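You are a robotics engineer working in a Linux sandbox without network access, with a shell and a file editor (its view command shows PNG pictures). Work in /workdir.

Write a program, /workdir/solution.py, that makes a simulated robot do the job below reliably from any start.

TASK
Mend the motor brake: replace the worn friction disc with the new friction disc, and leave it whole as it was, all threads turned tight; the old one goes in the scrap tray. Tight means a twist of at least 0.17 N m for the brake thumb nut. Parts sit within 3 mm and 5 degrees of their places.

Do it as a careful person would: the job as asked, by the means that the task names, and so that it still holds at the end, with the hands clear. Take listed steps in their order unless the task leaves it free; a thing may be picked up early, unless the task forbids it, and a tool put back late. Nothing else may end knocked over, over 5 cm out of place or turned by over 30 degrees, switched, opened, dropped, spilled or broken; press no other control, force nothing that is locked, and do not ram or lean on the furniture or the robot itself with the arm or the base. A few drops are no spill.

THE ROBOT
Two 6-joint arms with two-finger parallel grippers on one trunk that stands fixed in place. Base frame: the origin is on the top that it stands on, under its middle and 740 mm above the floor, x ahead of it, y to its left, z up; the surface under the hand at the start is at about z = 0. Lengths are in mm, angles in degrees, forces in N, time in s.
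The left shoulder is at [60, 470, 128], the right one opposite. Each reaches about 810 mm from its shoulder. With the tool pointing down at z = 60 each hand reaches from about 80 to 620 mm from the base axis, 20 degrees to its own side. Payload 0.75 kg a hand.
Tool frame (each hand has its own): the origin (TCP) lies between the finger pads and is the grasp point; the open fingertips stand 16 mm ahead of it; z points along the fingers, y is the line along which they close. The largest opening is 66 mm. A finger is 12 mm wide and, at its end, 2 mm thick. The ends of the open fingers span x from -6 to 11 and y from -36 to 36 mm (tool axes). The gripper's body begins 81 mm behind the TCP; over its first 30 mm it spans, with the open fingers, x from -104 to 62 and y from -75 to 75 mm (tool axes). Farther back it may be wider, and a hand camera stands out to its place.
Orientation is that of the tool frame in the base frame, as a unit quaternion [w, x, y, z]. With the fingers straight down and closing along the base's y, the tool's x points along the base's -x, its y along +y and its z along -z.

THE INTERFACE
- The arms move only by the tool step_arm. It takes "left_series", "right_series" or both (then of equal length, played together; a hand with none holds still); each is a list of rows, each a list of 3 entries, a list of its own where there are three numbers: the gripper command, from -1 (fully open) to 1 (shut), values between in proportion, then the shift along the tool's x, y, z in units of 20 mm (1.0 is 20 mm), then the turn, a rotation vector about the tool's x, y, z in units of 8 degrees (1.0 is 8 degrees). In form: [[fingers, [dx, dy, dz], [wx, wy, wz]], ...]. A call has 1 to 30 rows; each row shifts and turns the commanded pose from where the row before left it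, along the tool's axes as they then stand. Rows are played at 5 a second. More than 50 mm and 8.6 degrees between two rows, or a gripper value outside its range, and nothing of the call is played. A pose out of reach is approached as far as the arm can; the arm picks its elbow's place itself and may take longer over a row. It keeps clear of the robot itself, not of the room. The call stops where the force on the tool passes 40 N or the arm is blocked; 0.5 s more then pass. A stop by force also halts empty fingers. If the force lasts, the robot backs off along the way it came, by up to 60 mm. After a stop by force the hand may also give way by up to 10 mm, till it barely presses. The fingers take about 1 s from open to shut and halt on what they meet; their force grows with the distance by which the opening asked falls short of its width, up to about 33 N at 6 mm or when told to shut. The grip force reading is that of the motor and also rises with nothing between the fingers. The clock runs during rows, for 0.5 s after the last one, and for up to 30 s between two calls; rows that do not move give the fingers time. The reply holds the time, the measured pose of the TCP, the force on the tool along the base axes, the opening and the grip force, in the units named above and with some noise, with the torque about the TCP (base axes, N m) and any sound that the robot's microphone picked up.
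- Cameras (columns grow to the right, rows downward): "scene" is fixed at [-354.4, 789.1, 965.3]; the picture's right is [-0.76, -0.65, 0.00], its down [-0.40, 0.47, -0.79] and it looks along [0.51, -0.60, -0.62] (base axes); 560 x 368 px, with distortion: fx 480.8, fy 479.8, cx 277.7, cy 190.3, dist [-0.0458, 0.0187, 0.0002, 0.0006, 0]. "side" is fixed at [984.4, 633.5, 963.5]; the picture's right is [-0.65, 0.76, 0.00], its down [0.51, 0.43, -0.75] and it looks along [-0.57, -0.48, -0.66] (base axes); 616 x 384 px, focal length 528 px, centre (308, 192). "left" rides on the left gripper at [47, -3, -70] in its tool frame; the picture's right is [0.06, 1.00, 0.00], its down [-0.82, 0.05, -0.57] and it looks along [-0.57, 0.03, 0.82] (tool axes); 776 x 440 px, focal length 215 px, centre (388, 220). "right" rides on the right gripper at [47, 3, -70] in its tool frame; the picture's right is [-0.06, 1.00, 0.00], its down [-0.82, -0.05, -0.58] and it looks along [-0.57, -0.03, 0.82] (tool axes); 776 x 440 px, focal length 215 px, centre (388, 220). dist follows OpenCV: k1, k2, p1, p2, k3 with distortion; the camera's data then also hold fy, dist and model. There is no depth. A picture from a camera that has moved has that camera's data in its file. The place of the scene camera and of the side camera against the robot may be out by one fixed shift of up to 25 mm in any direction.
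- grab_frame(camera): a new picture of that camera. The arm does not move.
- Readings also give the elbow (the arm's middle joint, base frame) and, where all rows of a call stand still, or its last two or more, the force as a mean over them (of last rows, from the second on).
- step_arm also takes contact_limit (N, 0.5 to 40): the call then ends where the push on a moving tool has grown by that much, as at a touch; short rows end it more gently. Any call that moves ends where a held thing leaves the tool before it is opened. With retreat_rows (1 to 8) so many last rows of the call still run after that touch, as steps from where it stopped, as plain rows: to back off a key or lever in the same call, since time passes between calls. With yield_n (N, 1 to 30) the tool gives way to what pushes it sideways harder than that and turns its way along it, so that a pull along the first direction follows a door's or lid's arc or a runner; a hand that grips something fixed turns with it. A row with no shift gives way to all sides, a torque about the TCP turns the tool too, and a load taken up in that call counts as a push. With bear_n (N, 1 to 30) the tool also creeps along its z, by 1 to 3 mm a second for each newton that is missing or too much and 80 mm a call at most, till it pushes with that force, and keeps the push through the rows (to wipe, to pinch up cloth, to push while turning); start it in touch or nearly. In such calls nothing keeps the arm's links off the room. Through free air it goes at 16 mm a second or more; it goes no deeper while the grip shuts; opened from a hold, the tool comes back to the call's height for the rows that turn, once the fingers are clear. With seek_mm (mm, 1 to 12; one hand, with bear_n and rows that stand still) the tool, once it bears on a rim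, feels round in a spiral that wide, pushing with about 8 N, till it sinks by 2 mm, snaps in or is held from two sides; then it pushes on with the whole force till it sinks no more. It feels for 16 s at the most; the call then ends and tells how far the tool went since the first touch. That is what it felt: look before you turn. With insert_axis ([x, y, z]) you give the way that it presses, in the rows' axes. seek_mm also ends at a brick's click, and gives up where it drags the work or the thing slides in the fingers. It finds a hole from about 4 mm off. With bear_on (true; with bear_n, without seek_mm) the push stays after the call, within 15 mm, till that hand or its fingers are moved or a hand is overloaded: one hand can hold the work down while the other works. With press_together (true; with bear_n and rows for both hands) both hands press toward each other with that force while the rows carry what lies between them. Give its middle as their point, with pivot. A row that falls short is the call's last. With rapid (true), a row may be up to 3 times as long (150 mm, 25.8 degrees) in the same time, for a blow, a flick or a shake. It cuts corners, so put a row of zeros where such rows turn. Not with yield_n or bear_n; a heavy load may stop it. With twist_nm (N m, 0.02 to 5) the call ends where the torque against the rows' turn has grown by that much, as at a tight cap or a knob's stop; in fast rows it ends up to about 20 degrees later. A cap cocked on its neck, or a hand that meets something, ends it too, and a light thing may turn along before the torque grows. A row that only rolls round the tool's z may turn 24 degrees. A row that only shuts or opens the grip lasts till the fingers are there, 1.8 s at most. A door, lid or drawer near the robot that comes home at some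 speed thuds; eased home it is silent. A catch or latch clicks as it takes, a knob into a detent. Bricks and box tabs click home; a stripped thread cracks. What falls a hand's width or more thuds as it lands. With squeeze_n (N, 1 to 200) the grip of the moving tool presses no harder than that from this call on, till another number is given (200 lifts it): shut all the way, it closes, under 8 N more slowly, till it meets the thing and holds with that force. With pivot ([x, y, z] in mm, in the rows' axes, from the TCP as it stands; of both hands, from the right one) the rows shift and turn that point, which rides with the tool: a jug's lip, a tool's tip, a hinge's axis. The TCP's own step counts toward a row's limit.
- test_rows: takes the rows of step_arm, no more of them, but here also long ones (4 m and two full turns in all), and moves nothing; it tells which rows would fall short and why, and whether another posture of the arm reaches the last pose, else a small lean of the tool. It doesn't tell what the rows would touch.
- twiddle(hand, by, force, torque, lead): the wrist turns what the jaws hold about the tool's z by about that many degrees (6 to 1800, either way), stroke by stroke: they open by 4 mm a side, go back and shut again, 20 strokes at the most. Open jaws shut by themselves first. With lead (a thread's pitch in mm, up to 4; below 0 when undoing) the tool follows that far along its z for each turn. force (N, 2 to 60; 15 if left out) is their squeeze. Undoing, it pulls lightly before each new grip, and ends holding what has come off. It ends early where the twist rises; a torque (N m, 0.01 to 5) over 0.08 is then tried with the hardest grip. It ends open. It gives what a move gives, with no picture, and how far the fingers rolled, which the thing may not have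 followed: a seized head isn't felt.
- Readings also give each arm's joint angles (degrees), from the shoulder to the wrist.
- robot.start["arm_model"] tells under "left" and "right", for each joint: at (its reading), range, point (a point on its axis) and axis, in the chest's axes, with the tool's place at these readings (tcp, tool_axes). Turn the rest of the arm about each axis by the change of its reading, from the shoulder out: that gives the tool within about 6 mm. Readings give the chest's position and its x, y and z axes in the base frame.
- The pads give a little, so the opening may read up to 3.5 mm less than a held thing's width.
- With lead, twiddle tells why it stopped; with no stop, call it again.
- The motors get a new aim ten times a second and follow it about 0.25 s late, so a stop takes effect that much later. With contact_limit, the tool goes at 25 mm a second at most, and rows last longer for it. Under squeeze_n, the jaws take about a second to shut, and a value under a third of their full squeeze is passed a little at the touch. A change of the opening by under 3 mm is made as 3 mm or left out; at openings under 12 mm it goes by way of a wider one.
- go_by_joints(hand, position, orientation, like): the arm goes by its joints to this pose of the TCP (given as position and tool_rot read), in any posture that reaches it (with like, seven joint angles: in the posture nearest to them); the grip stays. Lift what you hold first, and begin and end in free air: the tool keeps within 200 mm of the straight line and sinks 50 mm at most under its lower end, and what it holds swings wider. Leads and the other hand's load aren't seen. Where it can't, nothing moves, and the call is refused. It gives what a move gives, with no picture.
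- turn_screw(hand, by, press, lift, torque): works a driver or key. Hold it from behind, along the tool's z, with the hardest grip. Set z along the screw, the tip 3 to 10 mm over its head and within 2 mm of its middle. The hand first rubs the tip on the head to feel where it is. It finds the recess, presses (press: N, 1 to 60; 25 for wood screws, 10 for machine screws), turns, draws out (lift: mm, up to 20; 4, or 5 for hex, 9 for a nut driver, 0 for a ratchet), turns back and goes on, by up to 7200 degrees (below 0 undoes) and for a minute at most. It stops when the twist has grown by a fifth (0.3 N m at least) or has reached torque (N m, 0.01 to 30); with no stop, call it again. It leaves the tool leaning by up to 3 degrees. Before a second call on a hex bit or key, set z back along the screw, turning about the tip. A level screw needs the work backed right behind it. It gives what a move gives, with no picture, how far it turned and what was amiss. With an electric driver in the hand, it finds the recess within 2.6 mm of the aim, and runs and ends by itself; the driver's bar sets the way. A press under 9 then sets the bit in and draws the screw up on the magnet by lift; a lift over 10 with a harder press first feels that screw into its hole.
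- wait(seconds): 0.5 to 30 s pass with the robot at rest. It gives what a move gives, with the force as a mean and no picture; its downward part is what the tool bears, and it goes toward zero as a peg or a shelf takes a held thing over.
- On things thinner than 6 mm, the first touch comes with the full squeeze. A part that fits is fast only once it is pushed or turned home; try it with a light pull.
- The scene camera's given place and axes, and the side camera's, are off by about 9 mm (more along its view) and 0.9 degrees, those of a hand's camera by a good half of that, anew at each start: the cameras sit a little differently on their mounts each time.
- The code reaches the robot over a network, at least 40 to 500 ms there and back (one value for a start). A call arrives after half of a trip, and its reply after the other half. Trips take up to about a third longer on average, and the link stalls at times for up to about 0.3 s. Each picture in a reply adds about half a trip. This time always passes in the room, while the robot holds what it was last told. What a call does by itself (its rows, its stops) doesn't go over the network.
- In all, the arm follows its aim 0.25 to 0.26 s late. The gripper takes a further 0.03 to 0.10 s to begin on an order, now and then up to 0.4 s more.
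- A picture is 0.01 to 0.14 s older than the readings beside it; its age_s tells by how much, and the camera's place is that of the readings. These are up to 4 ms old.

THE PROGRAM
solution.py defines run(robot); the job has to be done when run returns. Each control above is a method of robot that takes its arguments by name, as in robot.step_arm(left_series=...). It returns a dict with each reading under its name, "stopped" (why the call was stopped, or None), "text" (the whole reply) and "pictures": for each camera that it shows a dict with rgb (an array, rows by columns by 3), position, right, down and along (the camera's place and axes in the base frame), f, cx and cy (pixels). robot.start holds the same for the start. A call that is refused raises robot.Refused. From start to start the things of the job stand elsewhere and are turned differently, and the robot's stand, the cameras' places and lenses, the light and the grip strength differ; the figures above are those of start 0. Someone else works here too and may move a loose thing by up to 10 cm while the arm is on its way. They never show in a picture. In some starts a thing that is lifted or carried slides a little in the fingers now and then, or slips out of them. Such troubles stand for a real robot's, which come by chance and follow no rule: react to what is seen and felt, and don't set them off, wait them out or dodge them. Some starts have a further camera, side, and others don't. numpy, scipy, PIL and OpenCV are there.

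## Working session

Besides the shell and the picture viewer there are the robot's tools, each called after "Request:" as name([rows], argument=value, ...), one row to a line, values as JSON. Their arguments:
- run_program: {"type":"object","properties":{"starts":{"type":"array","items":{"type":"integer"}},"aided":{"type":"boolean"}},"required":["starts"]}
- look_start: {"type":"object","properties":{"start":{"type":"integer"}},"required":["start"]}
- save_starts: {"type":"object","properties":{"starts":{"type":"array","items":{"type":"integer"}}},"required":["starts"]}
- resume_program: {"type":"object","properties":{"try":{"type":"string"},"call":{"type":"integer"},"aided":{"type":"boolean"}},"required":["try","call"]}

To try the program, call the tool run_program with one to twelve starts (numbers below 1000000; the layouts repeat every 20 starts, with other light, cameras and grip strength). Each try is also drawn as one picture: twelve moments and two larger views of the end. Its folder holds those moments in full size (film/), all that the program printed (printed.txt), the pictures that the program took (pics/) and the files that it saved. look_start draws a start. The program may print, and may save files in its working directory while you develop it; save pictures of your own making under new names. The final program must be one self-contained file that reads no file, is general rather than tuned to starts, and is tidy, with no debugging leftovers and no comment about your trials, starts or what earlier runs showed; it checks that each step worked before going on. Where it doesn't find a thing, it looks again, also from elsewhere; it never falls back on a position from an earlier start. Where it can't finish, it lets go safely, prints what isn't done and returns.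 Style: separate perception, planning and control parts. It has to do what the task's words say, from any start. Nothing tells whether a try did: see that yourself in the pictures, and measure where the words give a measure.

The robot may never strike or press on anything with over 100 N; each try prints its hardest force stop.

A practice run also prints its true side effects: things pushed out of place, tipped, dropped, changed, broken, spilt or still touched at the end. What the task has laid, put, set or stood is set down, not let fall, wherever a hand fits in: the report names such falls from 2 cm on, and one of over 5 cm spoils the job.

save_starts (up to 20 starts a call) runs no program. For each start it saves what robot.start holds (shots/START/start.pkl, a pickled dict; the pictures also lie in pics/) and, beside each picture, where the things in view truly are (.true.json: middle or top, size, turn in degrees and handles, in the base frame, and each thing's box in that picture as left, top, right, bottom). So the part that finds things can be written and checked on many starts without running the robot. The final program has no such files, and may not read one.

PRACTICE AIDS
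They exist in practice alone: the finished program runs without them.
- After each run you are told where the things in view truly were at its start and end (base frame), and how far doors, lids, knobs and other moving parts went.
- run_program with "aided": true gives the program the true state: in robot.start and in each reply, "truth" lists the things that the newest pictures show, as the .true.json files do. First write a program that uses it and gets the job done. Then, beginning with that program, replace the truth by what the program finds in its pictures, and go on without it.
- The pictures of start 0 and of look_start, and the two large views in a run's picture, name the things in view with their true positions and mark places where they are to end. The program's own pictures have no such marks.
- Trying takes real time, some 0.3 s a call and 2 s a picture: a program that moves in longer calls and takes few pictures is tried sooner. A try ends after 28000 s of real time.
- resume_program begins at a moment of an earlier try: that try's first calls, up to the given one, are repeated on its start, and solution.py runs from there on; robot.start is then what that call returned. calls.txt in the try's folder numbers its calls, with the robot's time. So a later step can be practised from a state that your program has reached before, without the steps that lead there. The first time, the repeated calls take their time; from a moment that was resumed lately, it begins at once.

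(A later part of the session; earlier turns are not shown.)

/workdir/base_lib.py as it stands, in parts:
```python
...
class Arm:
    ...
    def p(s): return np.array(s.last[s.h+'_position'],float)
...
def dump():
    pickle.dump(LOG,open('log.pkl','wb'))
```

View /workdir/v/a.png

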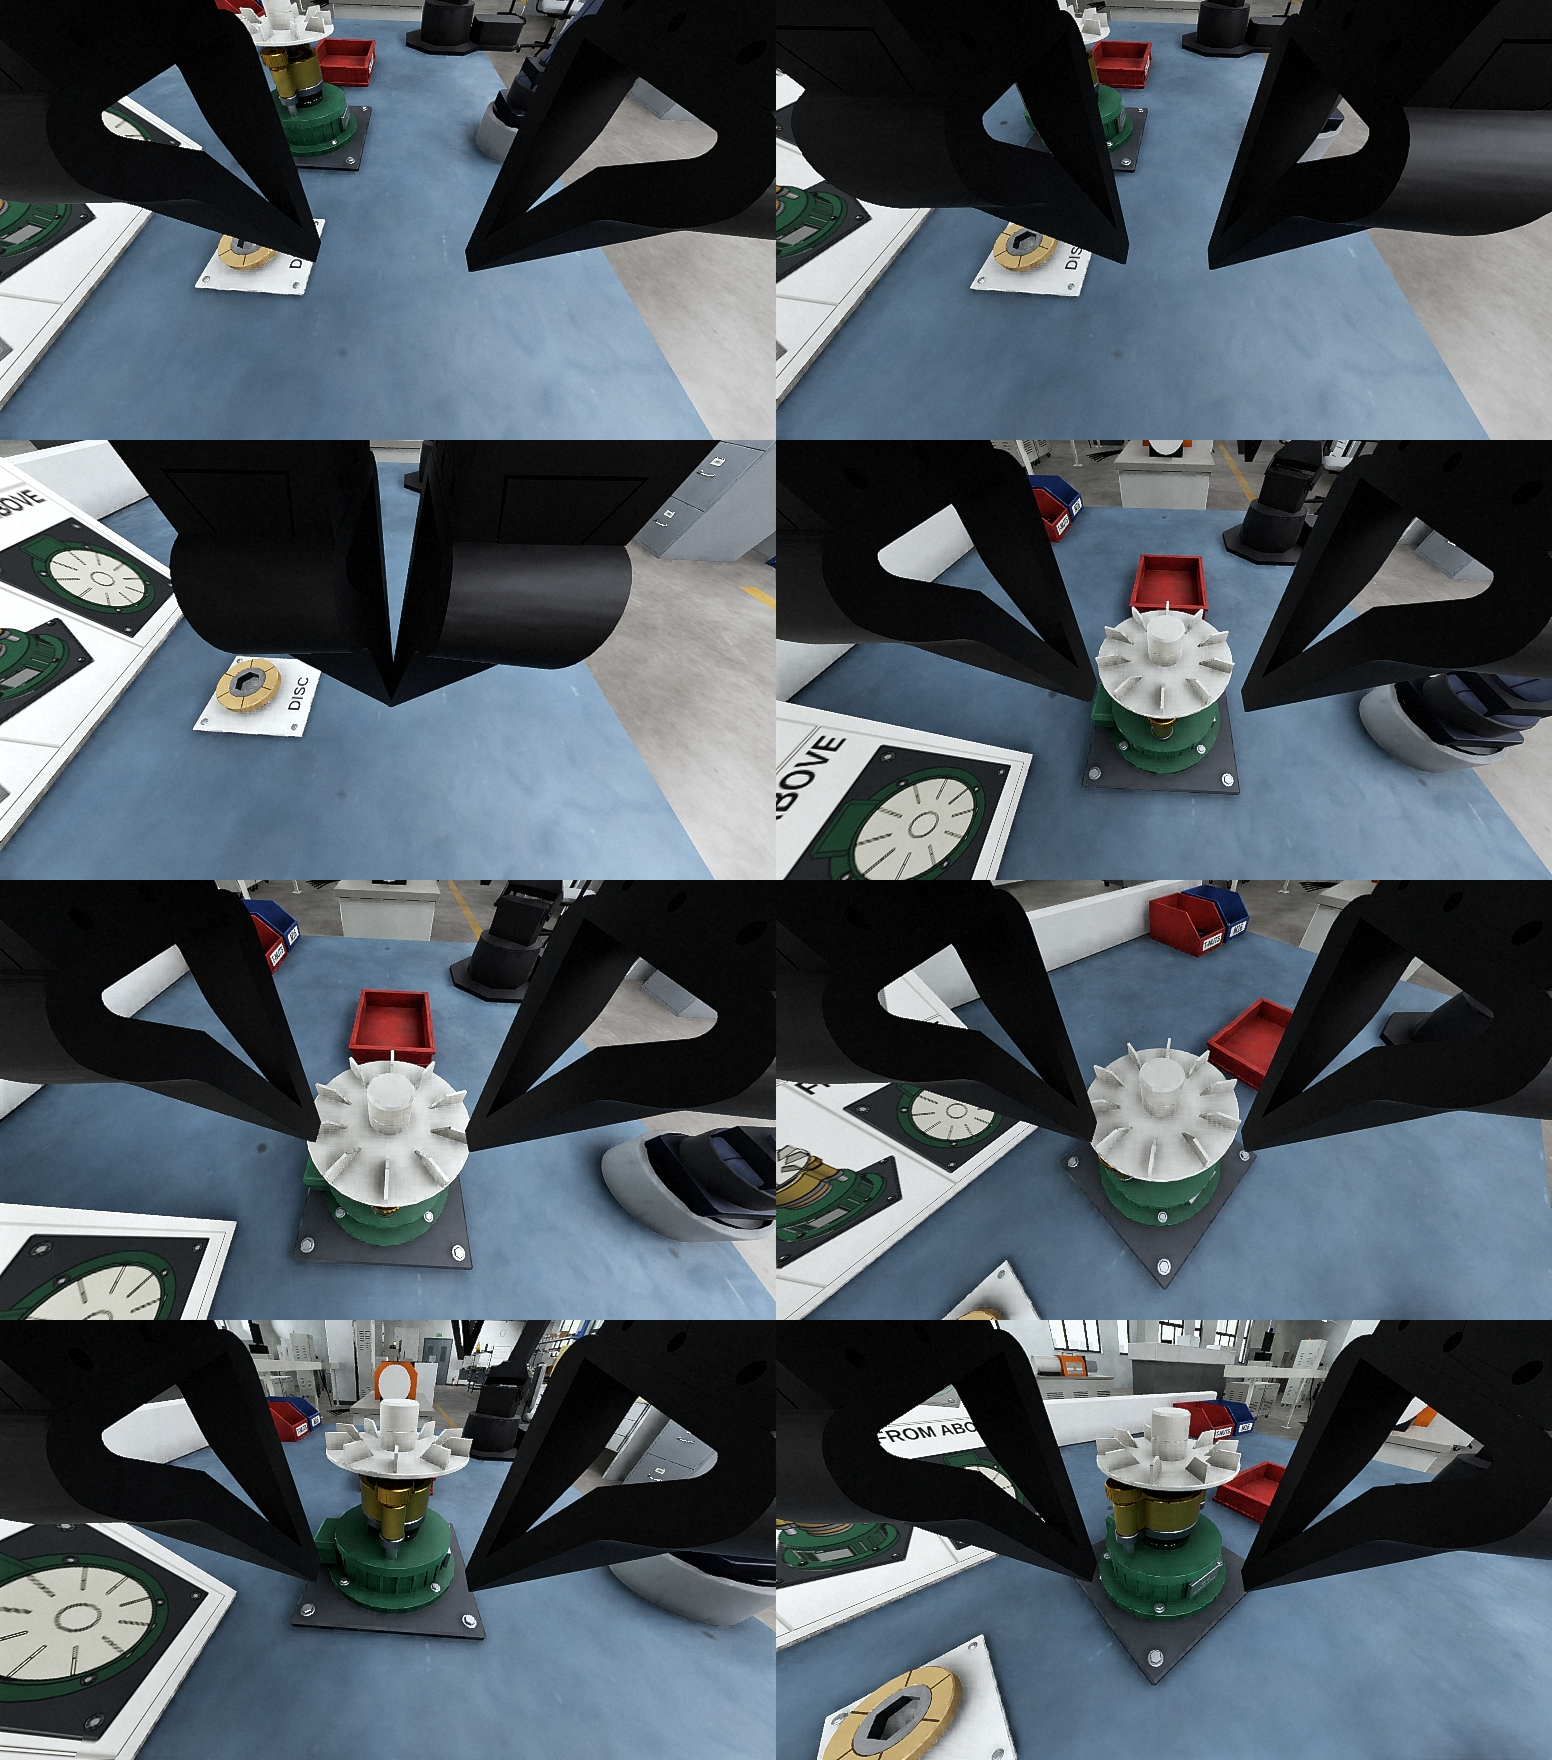

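```bash
cd /workdir; cat > kin.py <<'E'
import numpy as np
from scipy.spatial.transform import Rotation as Rot
np.set_printoptions(precision=2, suppress=True, linewidth=200)
def q2R(q): return Rot.from_quat([q[1],q[2],q[3],q[0]]).as_matrix()
def mkT(R,p):
    T=np.eye(4);T[:3,:3]=R;T[:3,3]=p;return T
IDX=[0,1,3,4,5,6]
class Chain:
    def __init__(s,start,hand):
        m=start['arm_model'][hand]; c=np.array(start['chest position'])
        s.at=np.array(m['at'])[IDX]; s.pt=np.array(m['point'])[IDX]+c; s.ax=np.array(m['axis'])[IDX]
        s.ax/=np.linalg.norm(s.ax,axis=1)[:,None]
        s.T0=mkT(Rot.from_matrix(np.array(m['tool_axes']).T).as_matrix(),np.array(m['tcp'])+c)
    def fk(s,q):
        T=np.eye(4);A=[];P=[]
        for i in range(6):
            A.append(T[:3,:3]@s.ax[i]);P.append(T[:3,:3]@s.pt[i]+T[:3,3])
            R=Rot.from_rotvec(s.ax[i]*np.radians(q[i]-s.at[i])).as_matrix()
            T=T@mkT(R,s.pt[i]-R@s.pt[i])
        T=T@s.T0;A=np.array(A);P=np.array(P)
        J=np.vstack([np.cross(A,T[:3,3]-P).T*np.pi/180,A.T])
        return T,J
    def ik(s,T,q):
        q=np.array(q,float)
        for _ in range(30):
            Tq,J=s.fk(q)
            e=np.r_[T[:3,3]-Tq[:3,3],Rot.from_matrix(T[:3,:3]@Tq[:3,:3].T).as_rotvec(degrees=True)]
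            if np.abs(e).max()<1e-4:break
            d=np.linalg.solve(J.T@J+1e-6*np.eye(6),J.T@e); q+=d*min(1,15/np.abs(d).max())
        return q
E
cat > /tmp/an.py <<'E'
import sys;sys.path.insert(0,'/workdir')
from kin import *
import pickle,re
st=pickle.load(open('shots/0/start.pkl','rb'))
C={h:Chain(st,h) for h in('left','right')}
arr=lambda s:np.array([float(x) for x in s.replace(',',' ').split()])
rows={'left':[],'right':[]}
for ln in open('runs/003_start0/printed.txt'):
    m=re.match(r'(\w+) (\w+) t (\S+) p \[(.*?)\] err \[(.*?)\] rot \[(.*?)\] F \[(.*?)\] T \[(.*?)\] w (\S+) (\S+) q \[(.*?)\]',ln)
    if not m: continue
    h=m[2];p,err,rot,F,Tq,q=[arr(m[i]) for i in(4,5,6,7,8,11)];q=q[IDX]
    T,J=C[h].fk(q)
    e=np.linalg.solve(J,np.r_[err,rot])
    tau=(J[:3].T@F)*180/np.pi/1000+J[3:].T@Tq
    if h=='left' and m[1]!='grip':print(m[1],'fkerr',T[:3,3]-p,'q',q,'e',e,'tau',tau)
    rows[h].append((e,tau))
for h in rows:
    e=np.array([r[0] for r in rows[h]]);t=np.array([r[1] for r in rows[h]])
    for j in range(6):
        k=np.polyfit(e[:,j],t[:,j],1);print(h,j,k,np.std(t[:,j]-np.polyval(k,e[:,j])),'range',e[:,j].min(),e[:,j].max())
E
python3 /tmp/an.py
```

```text
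move fkerr [-0.13  0.54  0.04] q [ 63.2 -16.8 128.9  -0.2  68.4 -26.4] e [-0.27  0.46 -0.41 -0.12  0.34  0.18] tau [-0.19 -0.32 -2.98 -0.19 -1.41  0.02]
move fkerr [-0.15  0.5   0.45] q [ 56.3  11.2  82.5   0.   85.8 -33.8] e [ 0.14 -1.03  1.16  0.14 -0.63 -0.03] tau [0.23 0.8  3.7  0.22 2.12 0.06]
move fkerr [0.19 0.57 0.09] q [ 60.   22.3  67.1  -0.1  90.2 -30.3] e [-0.17 -0.82  1.    0.   -0.65 -0.49] tau [-0.15  1.48  4.57  0.01  2.88 -0.01]
move fkerr [-0.02  0.16 -0.11] q [ 60.   31.5  52.1  -0.1  96.1 -30.2] e [ 0.05 -0.82  1.07  0.02 -0.6  -0.1 ] tau [ 0.07  2.47  5.32  0.07  3.69 -0.02]
move fkerr [-0.59  0.13  0.61] q [ 61.7  31.2  55.3  -0.1  94.9 -28.6] e [-0.25  1.68 -0.32 -0.09 -0.01 -0.57] tau [-0.21 -1.11 -5.12 -0.03 -4.09 -0.01]
at fkerr [0.16 0.04 0.93] q [ 61.7  31.   55.4  -0.1  94.8 -28.6] e [-0.17  1.42 -0.07 -0.11 -0.13 -0.5 ] tau [-0.02 -1.52 -5.05  0.04 -3.82 -0.02]
move fkerr [0.18 0.09 0.61] q [ 63.7  28.8  59.1  -0.1  93.3 -26.6] e [-0.2   1.64 -0.42 -0.18  0.06 -0.52] tau [ 0.18 -1.14 -4.88  0.07 -3.66  0.02]
move fkerr [-0.17  0.08  0.32] q [ 62.1  28.8  56.7  -0.1  94.2 -28. ] e [ 0.2  -0.79  1.14 -0.1  -0.67  0.11] tau [-0.06  1.82  4.64  0.02  3.17 -0.01]
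at fkerr [0.31 0.16 0.02] q [ 62.   28.9  56.4  -0.2  94.3 -28.1] e [ 0.12 -0.74  0.86 -0.13 -0.56  0.03] tau [0.03 2.09 4.72 0.05 3.07 0.01]
move fkerr [ 0.15  0.39 -0.1 ] q [ 60.9  26.6  62.6  -0.2  92.1 -29.2] e [ 0.13  1.44 -0.3  -0.12  0.08  0.13] tau [-0.03 -1.26 -4.71  0.02 -3.29  0.06]
move fkerr [ 0.19 -0.04 -0.02] q [ 61.7  28.6  57.   -0.2  94.  -28.6] e [-0.21 -1.06  1.49 -0.13 -0.86 -0.37] tau [-0.24  2.11  4.92 -0.1   3.23 -0.02]
at fkerr [0.24 0.57 0.38] q [ 61.7  28.7  56.7  -0.2  94.2 -28.6] e [-0.17 -0.84  1.07 -0.13 -0.66 -0.49] tau [-0.06  2.1   4.65  0.01  2.98  0.  ]
move fkerr [ 0.35  0.16 -0.03] q [ 62.7  33.7  48.3  -0.2  97.7 -27.5] e [-0.22 -1.17  1.68 -0.14 -0.94 -0.4 ] tau [-0.1   2.5   5.32  0.    3.89 -0.03]
move fkerr [0.43 0.35 0.49] q [ 62.   31.3  55.   -0.2  95.  -28.1] e [ 0.13  1.69 -0.49 -0.1   0.04 -0.04] tau [-0.17 -1.38 -4.97 -0.03 -3.81  0.02]
at fkerr [ 0.27  0.19 -0.22] q [ 62.   31.   55.7  -0.2  94.7 -28.1] e [ 0.14  1.43  0.   -0.18 -0.06 -0.03] tau [ 0.15 -1.11 -4.66  0.06 -3.63  0.04]
move fkerr [-0.12  0.39  0.42] q [ 62.   31.   51.7  -0.2  98.5 -28.1] e [ 0.09  0.78  1.07 -0.13 -0.73 -0.08] tau [0.5  2.57 2.86 0.27 1.14 0.03]
move fkerr [-0.07  0.27 -0.06] q [ 62.   30.9  55.3  -0.2  95.  -28.2] e [ 0.09  1.32 -0.35 -0.13  0.15 -0.08] tau [ 0.02 -1.38 -4.88  0.04 -3.72  0.02]
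at fkerr [-0.13 -0.29  0.19] q [ 62.   30.9  55.5  -0.2  94.8 -28.2] e [ 0.05  1.19  0.11 -0.13 -0.18 -0.12] tau [-0.14 -1.46 -4.75 -0.02 -3.52  0.01]
move fkerr [-0.19 -0.05  0.17] q [ 59.5  32.4  50.4  -0.1  96.8 -70.2] e [ 0.16 -0.55  0.5  -0.09 -0.3   0.56] tau [ 0.47  2.06  5.07  0.22  3.75 -0.  ]
move fkerr [0.03 0.18 0.32] q [64.4 28.2 60.  -0.2 93.3 13.9] e [-0.1   1.8  -0.82 -0.24  0.54 -0.52] tau [-0.29 -1.18 -4.98 -0.11 -3.67 -0.06]
move fkerr [-0.2  -0.17  0.46] q [66.9 30.  54.5 -0.1 95.2 56.3] e [-0.2  -0.72  0.86 -0.19 -0.51 -0.76] tau [ 0.23  1.91  4.98  0.03  3.59 -0.06]
move fkerr [0.15 0.12 0.2 ] q [ 56.2  13.5  80.9  -0.1  86.5 -33.5] e [ 0.07  1.21 -0.4  -0.03  0.13  0.57] tau [ 0.18 -0.74 -4.39  0.02 -2.7   0.01]
move fkerr [-0.41  0.2   0.09] q [ 52.8  10.1 100.4  10.4  59.2 -41.8] e [ 0.08  1.19 -0.64 -0.17  0.75  0.09] tau [-0.21 -0.46 -3.77  0.2  -2.14 -0.01]
move fkerr [ 0.17  0.31 -0.1 ] q [ 70.4   8.1 102.1  -7.8  56.4  28.7] e [-0.12 -0.52  0.63 -0.07 -0.25 -0.39] tau [0.23 1.18 3.54 0.34 1.63 0.  ]
move fkerr [0.34 0.19 0.03] q [69.  12.8 80.3 -0.5 86.3 23.8] e [ 0.24 -1.02  1.14 -0.51 -0.76  0.09] tau [-0.11  0.97  3.95 -0.09  2.33  0.01]
move fkerr [ 0.35 -0.06  0.42] q [ 45.  -30.3 123.5   0.2  86.2  44.4] e [ 0.15  0.28 -0.26  0.09 -0.59 -0.31] tau [ 0.14 -0.31 -2.98  0.17 -1.97 -0.  ]
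left 0 [0.27 0.01] 0.19007817170622993 range -0.2651401080641944 0.2379539096062461
left 1 [-1.19  0.6 ] 0.695690542090047 range -1.174239230500518 1.800633102293803
left 2 [ 5.62 -2.03] 1.5744096382868016 range -0.8192816756977775 1.6826550468454264
left 3 [0.42 0.06] 0.12052905773555436 range -0.5086350802608381 0.13934529394306835
left 4 [-5.4  -1.63] 1.774898947495657 range -0.9408905797412064 0.7539884822000187
left 5 [0.04 0.01] 0.025710918043941954 range -0.764854798244851 0.5655805847124501
right 0 [ 0.78 -0.07] 0.28408091537800917 range -0.30503160000659957 0.37416451418768687
right 1 [-1.03  0.68] 0.7319338124473138 range -0.9872145357731652 2.1401264303651475
right 2 [5.41 0.95] 1.999151164651545 range -1.1751080865239514 0.8804973336096128
right 3 [-0.14  0.  ] 0.13929725744692992 range -0.6622919567551794 0.32586460318453475
right 4 [-3.62  0.44] 2.221099870756894 range -0.5006911553017915 0.890347709006594
right 5 [ 0.04 -0.  ] 0.02522760091017644 range -0.48515764427127295 0.45854518586833465
```

```bash
cd /workdir; cat > /tmp/m.py <<'E'
import cv2,numpy as np,pickle
L=pickle.load(open('runs/003_start0/log.pkl','rb'))
g=lambda i:L[i][3]['rgb'][::-1,::-1,::-1]
z=lambda im,x,y,w,h,k:cv2.resize(im[y:y+h,x:x+w],None,fx=k,fy=k,interpolation=cv2.INTER_CUBIC)
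gam=lambda a:(255*(a/255.)**0.7).astype(np.uint8)
cv2.imwrite('v/a.png',gam(np.hstack([z(g(24),285,70,210,260,4),z(g(37),285,110,210,260,4)])))
E
python3 /tmp/m.py
```

```text
(no output)
```

View /workdir/v/a.png

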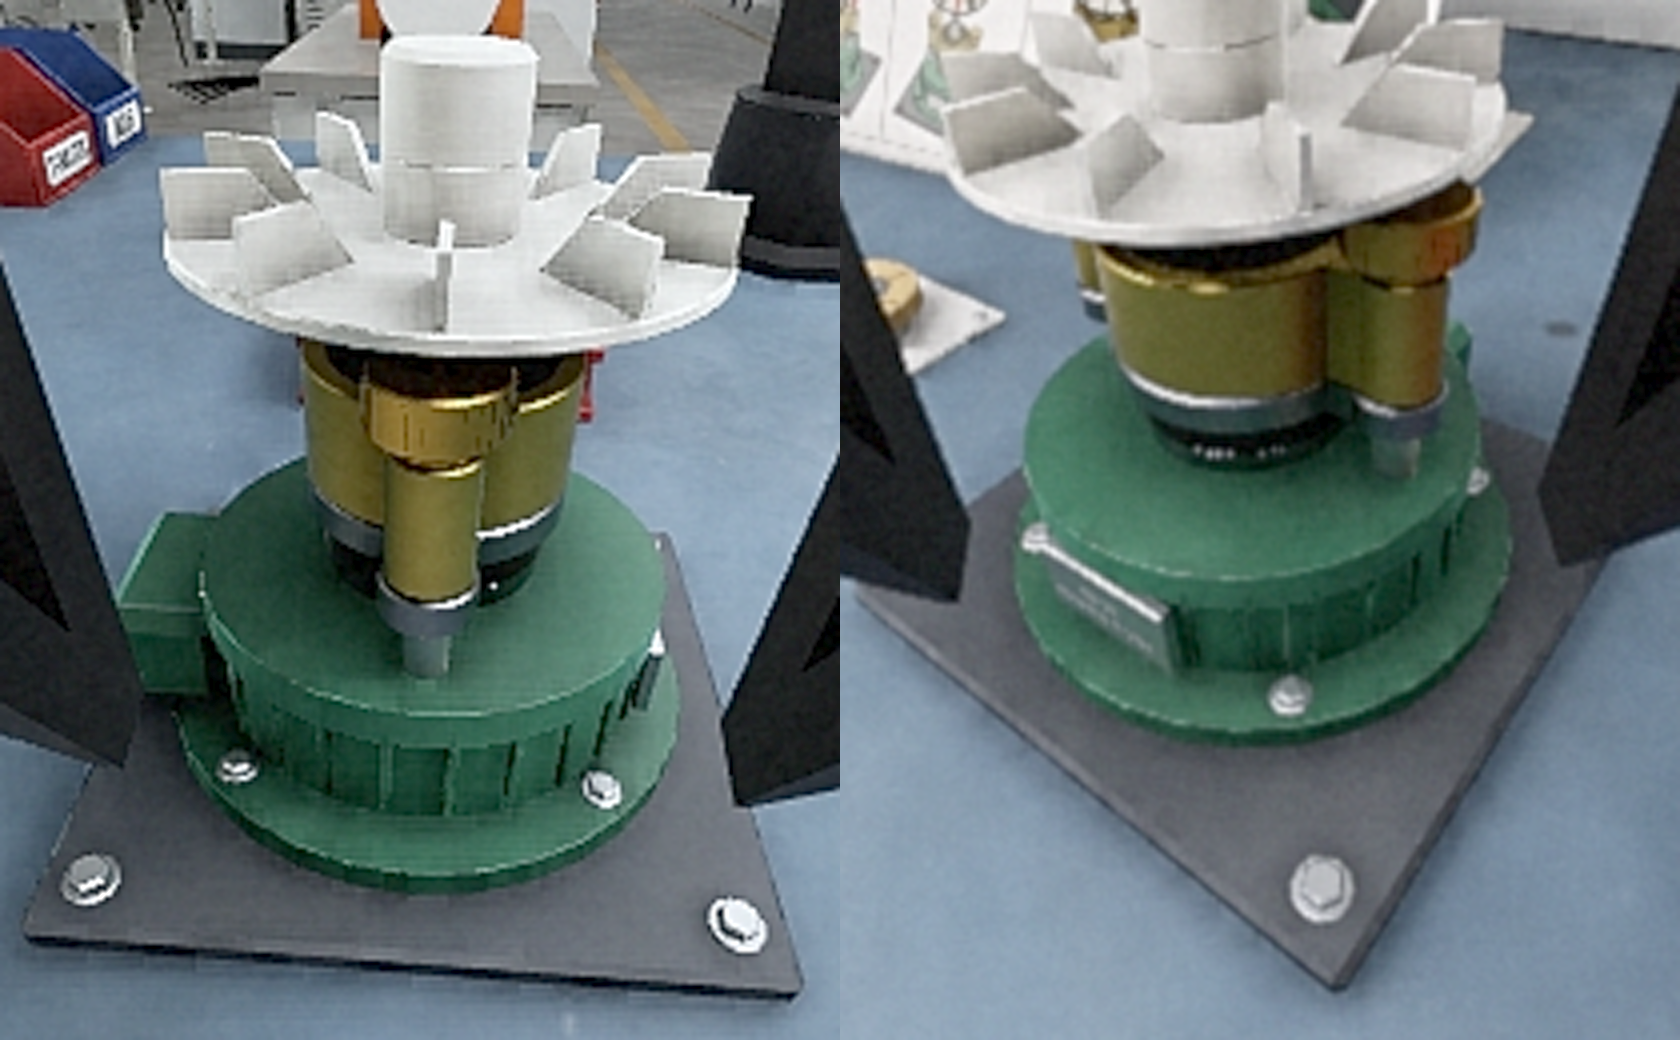

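```bash
cd /workdir; cat > /tmp/m.py <<'E'
import cv2,numpy as np,pickle
L=pickle.load(open('runs/003_start0/log.pkl','rb'))
g=lambda i:L[i][3]['rgb'][:,:,::-1]
gam=lambda a:(255*(a/255.)**0.45).astype(np.uint8)
def grid(im,k):
    im=cv2.resize(gam(im),None,fx=k,fy=k,interpolation=cv2.INTER_CUBIC)
    for x in range(0,776,50):
        cv2.putText(im,str(x),(x*k,12),0,0.4,(0,0,255),1)
        for y in range(0,440,50): cv2.circle(im,(x*k+1,y*k+1),1,(0,0,255),-1)
    for y in range(0,440,50): cv2.putText(im,str(y),(0,y*k+4),0,0.4,(0,0,255),1)
    return im
cv2.imwrite('v/a.png',np.vstack([grid(g(i),2)[280:] for i in (7,10)]))
E
python3 /tmp/m.py
```

```text
(no output)
```

View /workdir/v/a.png

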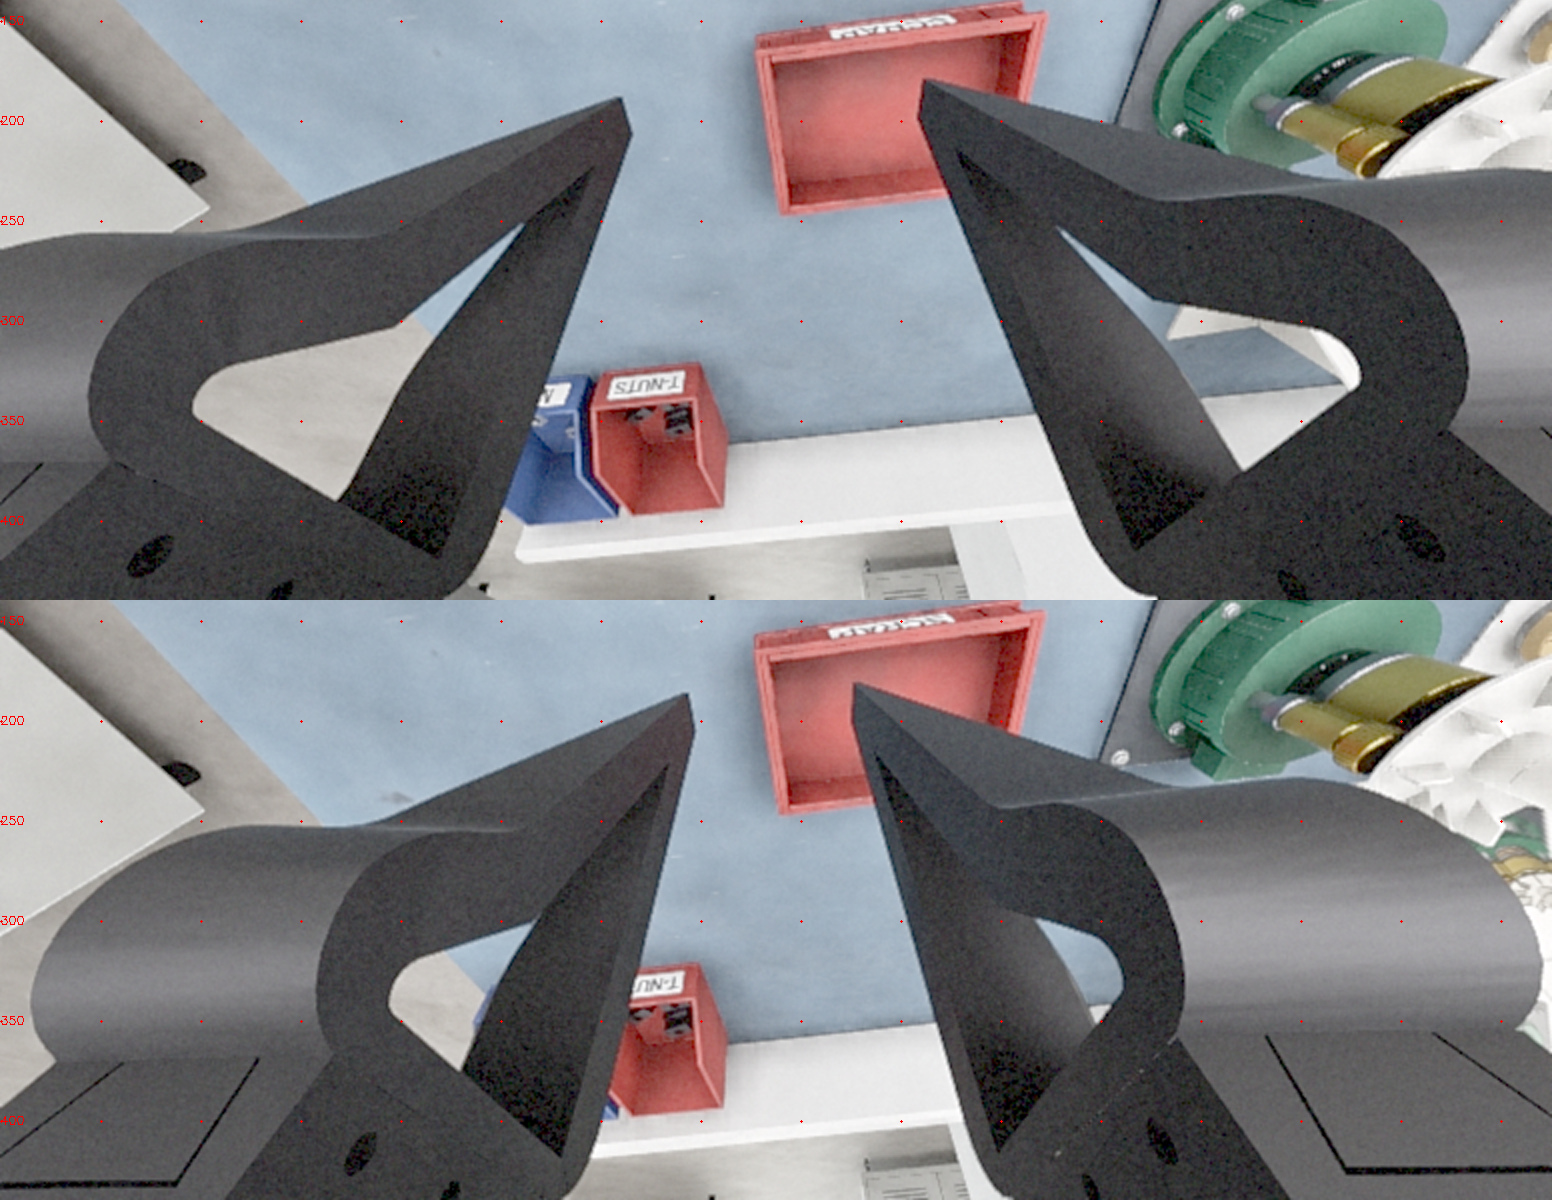

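```bash
cd /workdir; cat > fing.py <<'E'
from kin import *
import pickle,cv2,sys
from scipy.ndimage import map_coordinates
from scipy.optimize import least_squares
from scipy.sparse import lil_matrix
def camT(p): return mkT(Rot.from_matrix(np.array([p['right'],p['down'],p['along']]).T).as_matrix(),p['position'])
def toolT(r,h): return mkT(q2R(r[h+'_tool_rot']),r[h+'_position'])
S=[pickle.load(open(f'shots/{s}/start.pkl','rb')) for s in range(20)]
M={}
for h in('left','right'):
    Ts=[np.linalg.inv(toolT(s,h))@camT(s['pictures'][h]) for s in S]
    M[h]=mkT(Rot.from_matrix([T[:3,:3] for T in Ts]).mean().as_matrix(),np.mean([T[:3,3] for T in Ts],0))
    print(h,M[h].round(4).tolist(),np.std([T[:3,3] for T in Ts],0))
f,cx,cy=214.7,387.5,219.5
def ray(h,u): 
    d=M[h][:3,:3]@[(u[0]-cx)/f,(u[1]-cy)/f,1];return M[h][:3,3],d/np.linalg.norm(d)
px=lambda p:(p[0]/2,(p[1]+280)/2)
neg=dict(A=(621,97),B=(632,133),C=(495,530),D=(260,222),K=(395,327),W1=(215,368),W2=(200,420),W3=(338,500),T=(522,226))
pos=dict(A=(925,78),B=(918,117),C=(1080,510),D=(1310,173),K=(1155,299),W1=(1338,331),W2=(1352,392),W3=(1243,470),T=(1058,228))
P={}
for k in neg:
    o1,d1=ray('right',px(pos[k]));o2,d2=ray('right',px(neg[k]));o2=o2*[1,-1,1];d2=d2*[1,-1,1]
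    # fingers are mirror images; give the pair a parallax by their tip position
    P[k]=(o1,d1,o2,d2)
L=pickle.load(open('runs/003_start0/log.pkl','rb'))
pos36=dict(A=(855,83),B=(852,120),C=(972,535),D=(1160,187),W1=(1100,335),W2=(1116,403))
def tri(o1,d1,o2,d2):
    t=np.linalg.lstsq(np.c_[d1,-d2],o2-o1,rcond=None)[0];return (o1+t[0]*d1+o2+t[1]*d2)/2
for k in pos36:
    o1,d1=ray('right',px(pos[k]));o2,d2=ray('right',px(pos36[k]))
    print(k,tri(o1,d1,o2+[0,15,0],d2))
E
python3 fing.py
```

```text
left [[0.06, -0.8166, -0.5741, 47.3912], [0.9982, 0.0488, 0.035, -2.7447], [-0.0005, -0.5751, 0.8181, -69.965], [0.0, 0.0, 0.0, 1.0]] [0.3  0.27 0.17]
right [[-0.0594, -0.8167, -0.574, 47.4465], [0.9982, -0.0487, -0.034, 2.7458], [-0.0002, -0.575, 0.8181, -69.3965], [0.0, 0.0, 0.0, 1.0]] [0.49 0.4  0.68]
A [ 6.62 32.67 16.13]
B [-2.89 32.47 16.34]
C [-24.81  38.57 -50.98]
D [ 17.7   55.57 -34.72]
W1 [ 20.25  37.71 -52.93]
W2 [ 16.92  38.34 -55.45]
```

```bash
cd /workdir; cat >> fing.py <<'E'
def onplane(u):
    o,d=ray('right',px(u)); n=np.array([0,1,0.085]); t=(32.6+16*0.085-o@n)/(d@n); return o+t*d
Q={k:onplane(pos[k]) for k in pos}; Q['D']=np.array([17.7,55.57,-34.72])
names=['A','B','C','D','K','T','W1','W2','W3']
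SEG=[('A','B',.2,.8,6),('B','C',.03,.97,30),('A','D',.04,.8,20),('K','W1',.1,.9,10),('K','T',.1,.7,8),('W2','W3',.1,.9,10)]
views=[]
for i,s in enumerate(S):
    for h in('left','right'): views.append(((i,h),s['pictures'][h]['rgb'],s[h+'_width']))
for l in L[:14]:
    if l[2][l[1]+'_width']>20: views.append(((0,l[1]),l[3]['rgb'],l[2][l[1]+'_width']))
keys=sorted({v[0] for v in views})
def pts(X,w):
    out=[];tan=[]
    for sg in(1,-1):
        for a,b,t0,t1,n in SEG:
            A=X[names.index(a)];B=X[names.index(b)]
            p=A+np.linspace(t0,t1,n)[:,None]*(B-A)+[0,(w-66)/2,0]
            out.append(p*[1,sg,1]);tan.append(np.tile((B-A)/np.linalg.norm(B-A)*[1,sg,1],(n,1)))
    return np.vstack(out),np.vstack(tan)
segid=np.concatenate([np.full(s[4],i) for i,s in enumerate(SEG)]*2)
def proj(Tc,P):
    c=(P-Tc[:3,3])@Tc[:3,:3];return np.c_[c[:,0]/c[:,2]*f+cx,c[:,1]/c[:,2]*f+cy]
def mount(h,d): return mkT(Rot.from_rotvec(d[3:],degrees=True).as_matrix()@M[h][:3,:3],M[h][:3,3]+d[:3])
X=np.array([Q[k] for k in names]);D=np.zeros((len(keys),6))
G=[cv2.GaussianBlur(v[1].astype(np.float32).mean(2),(0,0),0.7) for v in views]
sign=None
def measure(g,u,n,R):
    global sign
    s=np.arange(-R-4,R+4.01,0.25);t=np.c_[-n[:,1],n[:,0]]
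    prof=sum(map_coordinates(g,[u[:,1,None]+n[:,1,None]*s+k*t[:,1,None],u[:,0,None]+n[:,0,None]*s+k*t[:,0,None]],order=1,mode='nearest') for k in(-1,0,1))/3
    return s,prof
for it,R in enumerate((22,14,8,4,3,2,2)):
    obs=[]
    for v,g in zip(views,G):
        Tc=mount(v[0][1],D[keys.index(v[0])]);P,T=pts(X,v[2]);u=proj(Tc,P);t=proj(Tc,P+T*.01)-u;t/=np.linalg.norm(t,axis=1)[:,None];n=np.c_[-t[:,1],t[:,0]]
        side=np.array([1,1,-1,1,-1,1])[segid]*np.repeat([1,-1],len(P)//2)
        n=n*side[:,None]
        s,prof=measure(g,u,n,R)
        if it==0 and v is views[0]: print([np.round(prof[segid==k][:len(prof[segid==k])//2,[10,-10]].mean(0)) for k in range(6)])
        lp=np.log(prof+25)
        gr=prof[:,4:]-prof[:,:-4];sc=(lp[:,4:]-lp[:,:-4])*(prof[:,:-4]<90)*(np.abs(s[2:-2])<=R);ss=s[2:-2]
        k=sc.argmax(1);i=np.arange(len(k))
        for _ in range(6):
            k=np.clip(k,2,len(ss)-3);k=k+np.where(gr[i,k+1]>gr[i,k],1,np.where(gr[i,k-1]>gr[i,k],-1,0))
        k=np.clip(k,2,len(ss)-3)
        a,b,c=gr[i,k-2],gr[i,k],gr[i,k+2]
        off=ss[k]+0.5*np.clip(0.5*(a-c)/np.minimum(a-2*b+c,-1e-6),-1,1)
        ok=(b>10)&(u[:,1]<436)
        if v[2]<60: ok&=(segid<2)|((segid==2)&(v[2]>30))|((segid==3)&(v[2]>50))
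        obs.append((u+n*off[:,None],n,ok))
    X0=np.array([Q[k] for k in names])
    def res(z,full=True):
        Xx=z[:27].reshape(9,3);Dd=z[27:].reshape(-1,6);out=[]
        for v,(m,n,ok) in zip(views,obs):
            u=proj(mount(v[0][1],Dd[keys.index(v[0])]),pts(Xx,v[2])[0]);out.append((((u-m)*n).sum(1))[ok])
        if not full: return out
        return np.r_[np.concatenate(out),(Xx-X0).ravel()*0.02,(Dd*[.1,.1,.1,.6,.6,.6]).ravel()]
    z=np.r_[X.ravel(),D.ravel()];N=len(res(z));Sp=lil_matrix((N,len(z)));r=0
    for v,o in zip(views,obs):
        n=o[2].sum();k=27+6*keys.index(v[0]);Sp[r:r+n,:27]=1;Sp[r:r+n,k:k+6]=1;r+=n
    for i in range(len(z)):Sp[r+i,i]=1
    from scipy.optimize._numdiff import approx_derivative
    for gi in range(5):
        r0=res(z);J=approx_derivative(res,z,sparsity=Sp.tocsr(),method='2-point',abs_step=1e-4).toarray()
        w=np.ones(N);w[:r]=1/(1+(r0[:r]/max(0.4,R/6))**2)
        dz=-np.linalg.solve(J.T@(J*w[:,None]),J.T@(w*r0))
        if it<2:
            Jd=J[:,27:];dz=np.r_[np.zeros(27),-np.linalg.solve(Jd.T@(Jd*w[:,None]),Jd.T@(w*r0))]
        z=z+dz
    X=z[:27].reshape(9,3);D=z[27:].reshape(-1,6);rr=res(z,False)
    print(R,'med',np.median(np.abs(np.concatenate(rr))),'n',r)
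for k,x in zip(names,X):print(k,x)
for k,d,r in zip(keys,D,rr):print(k,d,len(r),np.median(abs(r)).round(2))
print(D.mean(0),D.std(0));print([np.median(abs(r)).round(2) for r in rr[40:]])
pickle.dump((X,names,SEG,keys,D,M),open('fing.pkl','wb'))
E
python3 fing.py | tail -n +9
```

```text
[array([ 15., 102.], dtype=float32), array([  9., 166.], dtype=float32), array([ 23., 141.], dtype=float32), array([ 11., 209.], dtype=float32), array([13., 13.], dtype=float32), array([ 10., 243.], dtype=float32)]
22 med 0.5095146003760335 n 6758
14 med 0.3335469158618256 n 7509
8 med 0.15754359712039756 n 7513
4 med 0.12583178826384245 n 6787
3 med 0.11960818708717191 n 7481
2 med 0.09424409702273007 n 6675
2 med 0.09606335251506337 n 4314
A [10.07 33.04 16.71]
B [-1.33 32.91 16.4 ]
C [-42.91  44.55 -97.63]
D [ 20.77  50.61 -31.22]
K [ 10.01  39.84 -43.33]
T [  6.84  38.13 -26.4 ]
W1 [ 18.35  40.9  -50.81]
W2 [ 14.02  45.96 -53.57]
W3 [ -4.2   48.48 -54.  ]
(0, 'left') [-2.36  1.71 -0.82 -0.05  0.11 -0.08] 91 0.11
(0, 'right') [ 0.8   1.84 -0.67  0.32  0.74  0.44] 117 0.12
(1, 'left') [-1.06 -2.19 -3.75 -0.33 -0.21  0.05] 88 0.11
(1, 'right') [-6.16 -2.9   4.69  0.23 -0.01 -0.36] 94 0.16
(2, 'left') [-1.96 -1.63 12.43  0.28 -0.42 -0.17] 87 0.07
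(2, 'right') [-0.66 -1.12 -7.87  0.34 -0.01 -0.03] 84 0.08
(3, 'left') [-3.26 -0.51  6.89  0.18 -0.5   0.16] 88 0.07
(3, 'right') [ 6.45 -0.25 -5.61 -0.16 -0.57 -0.27] 84 0.09
(4, 'left') [ 3.9  -0.88 -5.47 -0.24 -0.49 -0.02] 89 0.11
(4, 'right') [ 1.66 -5.86 -6.18  0.18 -0.32 -0.68] 80 0.06
(5, 'left') [-4.87  0.54  4.72  0.12 -0.1  -0.06] 88 0.12
(5, 'right') [-1.99 -7.61  4.52  0.3  -0.36 -0.53] 87 0.08
(6, 'left') [-3.21  0.55 12.28  0.21 -0.34  0.34] 95 0.13
(6, 'right') [  2.09  -0.93 -14.05  -0.27   0.13   0.02] 111 0.12
(7, 'left') [ 4.84  2.56 -6.25  0.27  0.1   0.02] 103 0.06
(7, 'right') [  2.78  -0.5  -12.83  -0.36  -0.02   0.36] 87 0.07
(8, 'left') [ 0.69  1.29 10.69  0.05 -0.07  0.  ] 92 0.15
(8, 'right') [ 2.01 -1.37 -2.03  0.04 -0.04  0.14] 82 0.09
(9, 'left') [ 5.43 -1.59 -6.7  -0.34  0.45  0.33] 92 0.1
(9, 'right') [ 6.64 -2.7   0.44  0.25  0.05 -0.11] 84 0.09
(10, 'left') [ 0.3   0.52 -5.78 -0.19  0.13  0.28] 92 0.1
(10, 'right') [-6.64  1.06  2.52 -0.46  0.9  -0.62] 79 0.08
(11, 'left') [ 1.61  3.39  2.02  0.43  0.13 -0.12] 92 0.12
(11, 'right') [-4.62 -1.62  3.36  0.03  0.21  0.23] 90 0.08
(12, 'left') [ 9.26 -3.24 -2.65  0.85  0.4   0.56] 96 0.14
(12, 'right') [-4.18  0.88  5.12 -0.08 -0.31 -0.43] 84 0.05
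(13, 'left') [-0.22 -1.71  7.57 -0.3  -0.03  0.4 ] 87 0.1
(13, 'right') [ 5.81 -0.17  1.31 -0.27  0.   -0.16] 87 0.08
(14, 'left') [ 4.43 -4.54 -0.98  0.07  0.31  0.02] 77 0.08
(14, 'right') [-3.82  1.85  2.92 -0.32  0.06 -0.15] 86 0.07
(15, 'left') [-7.45 -1.31  2.65 -0.98  0.31  0.61] 87 0.07
(15, 'right') [-4.65  2.21  2.25  0.01 -0.39  0.37] 80 0.07
(16, 'left') [ 2.15  1.24 -7.99 -0.24 -0.19 -0.14] 91 0.12
(16, 'right') [-4.35 -0.54  0.35  0.01  0.07 -0.22] 81 0.11
(17, 'left') [ 0.22 -1.73  1.4   0.15 -0.2  -0.2 ] 90 0.09
(17, 'right') [ 3.11  2.02 -0.04  0.54 -0.08  0.78] 92 0.1
(18, 'left') [-0.95  3.74  7.84  0.07  0.34 -0.02] 93 0.13
(18, 'right') [-1.86  1.28  6.05  0.04 -0.43  0.27] 88 0.06
(19, 'left') [-1.64  3.69 -4.41  0.44  0.29  0.35] 96 0.12
(19, 'right') [ 2.62 -2.57 -6.47  0.07  0.39 -0.52] 88 0.07
[ 0.02 -0.43  0.04  0.02  0.    0.02] [3.98 2.43 6.23 0.32 0.33 0.34]
[np.float64(0.08), np.float64(0.1), np.float64(0.15), np.float64(0.04), np.float64(0.06), np.float64(0.05), np.float64(0.14), np.float64(0.11), np.float64(0.08), np.float64(0.08)]
```

```bash
cd /workdir; python3 - <<'E'
s=open('fing.py').read()
s=s.replace("np.array([1,1,-1,1,-1,1])","np.array([1,1,-1,1,1,1])")
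s=s.replace("(Xx-X0).ravel()*0.02,","(Xx-X0).ravel()*0.25,")
s=s.replace("side=np.array([1,1,-1,1,1,1])","side=np.array([1,1,-1,1,-1,1])")
s=s.replace("('K','T',.1,.7,8)","('K','T',.1,.6,8)")
s+='''
ims=[]
for j in (5,12,42,48):
    v=views[j];im=cv2.resize((255*(v[1][:,:,::-1]/255.)**.5).astype(np.uint8),None,fx=2,fy=2,interpolation=cv2.INTER_CUBIC)
    u=proj(mount(v[0][1],D[keys.index(v[0])]),pts(X,v[2])[0])
    for p,o in zip(u,obs[j][2]):cv2.circle(im,tuple(np.round((p*2+.5)*16).astype(int)),24,(0,255,0) if o else (0,0,255),-1,cv2.LINE_AA,4)
    ims.append(im[300:,100:1450])
cv2.imwrite('v/a.png',np.vstack(ims[:3]))
'''
open('fing.py','w').write(s)
E
python3 fing.py | tail -n +9 | grep -v "^(" 
```

```text
[array([ 15., 102.], dtype=float32), array([  9., 166.], dtype=float32), array([ 23., 141.], dtype=float32), array([ 11., 209.], dtype=float32), array([13., 13.], dtype=float32), array([ 10., 243.], dtype=float32)]
22 med 0.5127054849737533 n 6768
14 med 0.33871560831171 n 7520
8 med 0.15827821192236186 n 7510
4 med 0.14218658786466798 n 7020
3 med 0.1416772663193901 n 7531
2 med 0.14202672775671127 n 7364
2 med 0.14124770721579608 n 7505
A [ 8.03 33.39 17.2 ]
B [-1.69 32.88 15.91]
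C [-25.29  39.45 -49.91]
D [ 17.88  57.63 -33.86]
K [  9.45  39.76 -42.58]
T [  6.76  38.53 -29.22]
W1 [ 18.82  41.14 -52.58]
W2 [ 17.64  41.04 -55.13]
W3 [  4.8   40.9  -55.19]
[-0.31 -0.53 -0.41  0.   -0.02 -0.04] [4.02 2.43 6.31 0.33 0.34 0.31]
[np.float64(0.19), np.float64(0.1), np.float64(0.23), np.float64(0.09), np.float64(0.08), np.float64(0.06), np.float64(0.13), np.float64(0.1), np.float64(0.13), np.float64(0.22)]
```

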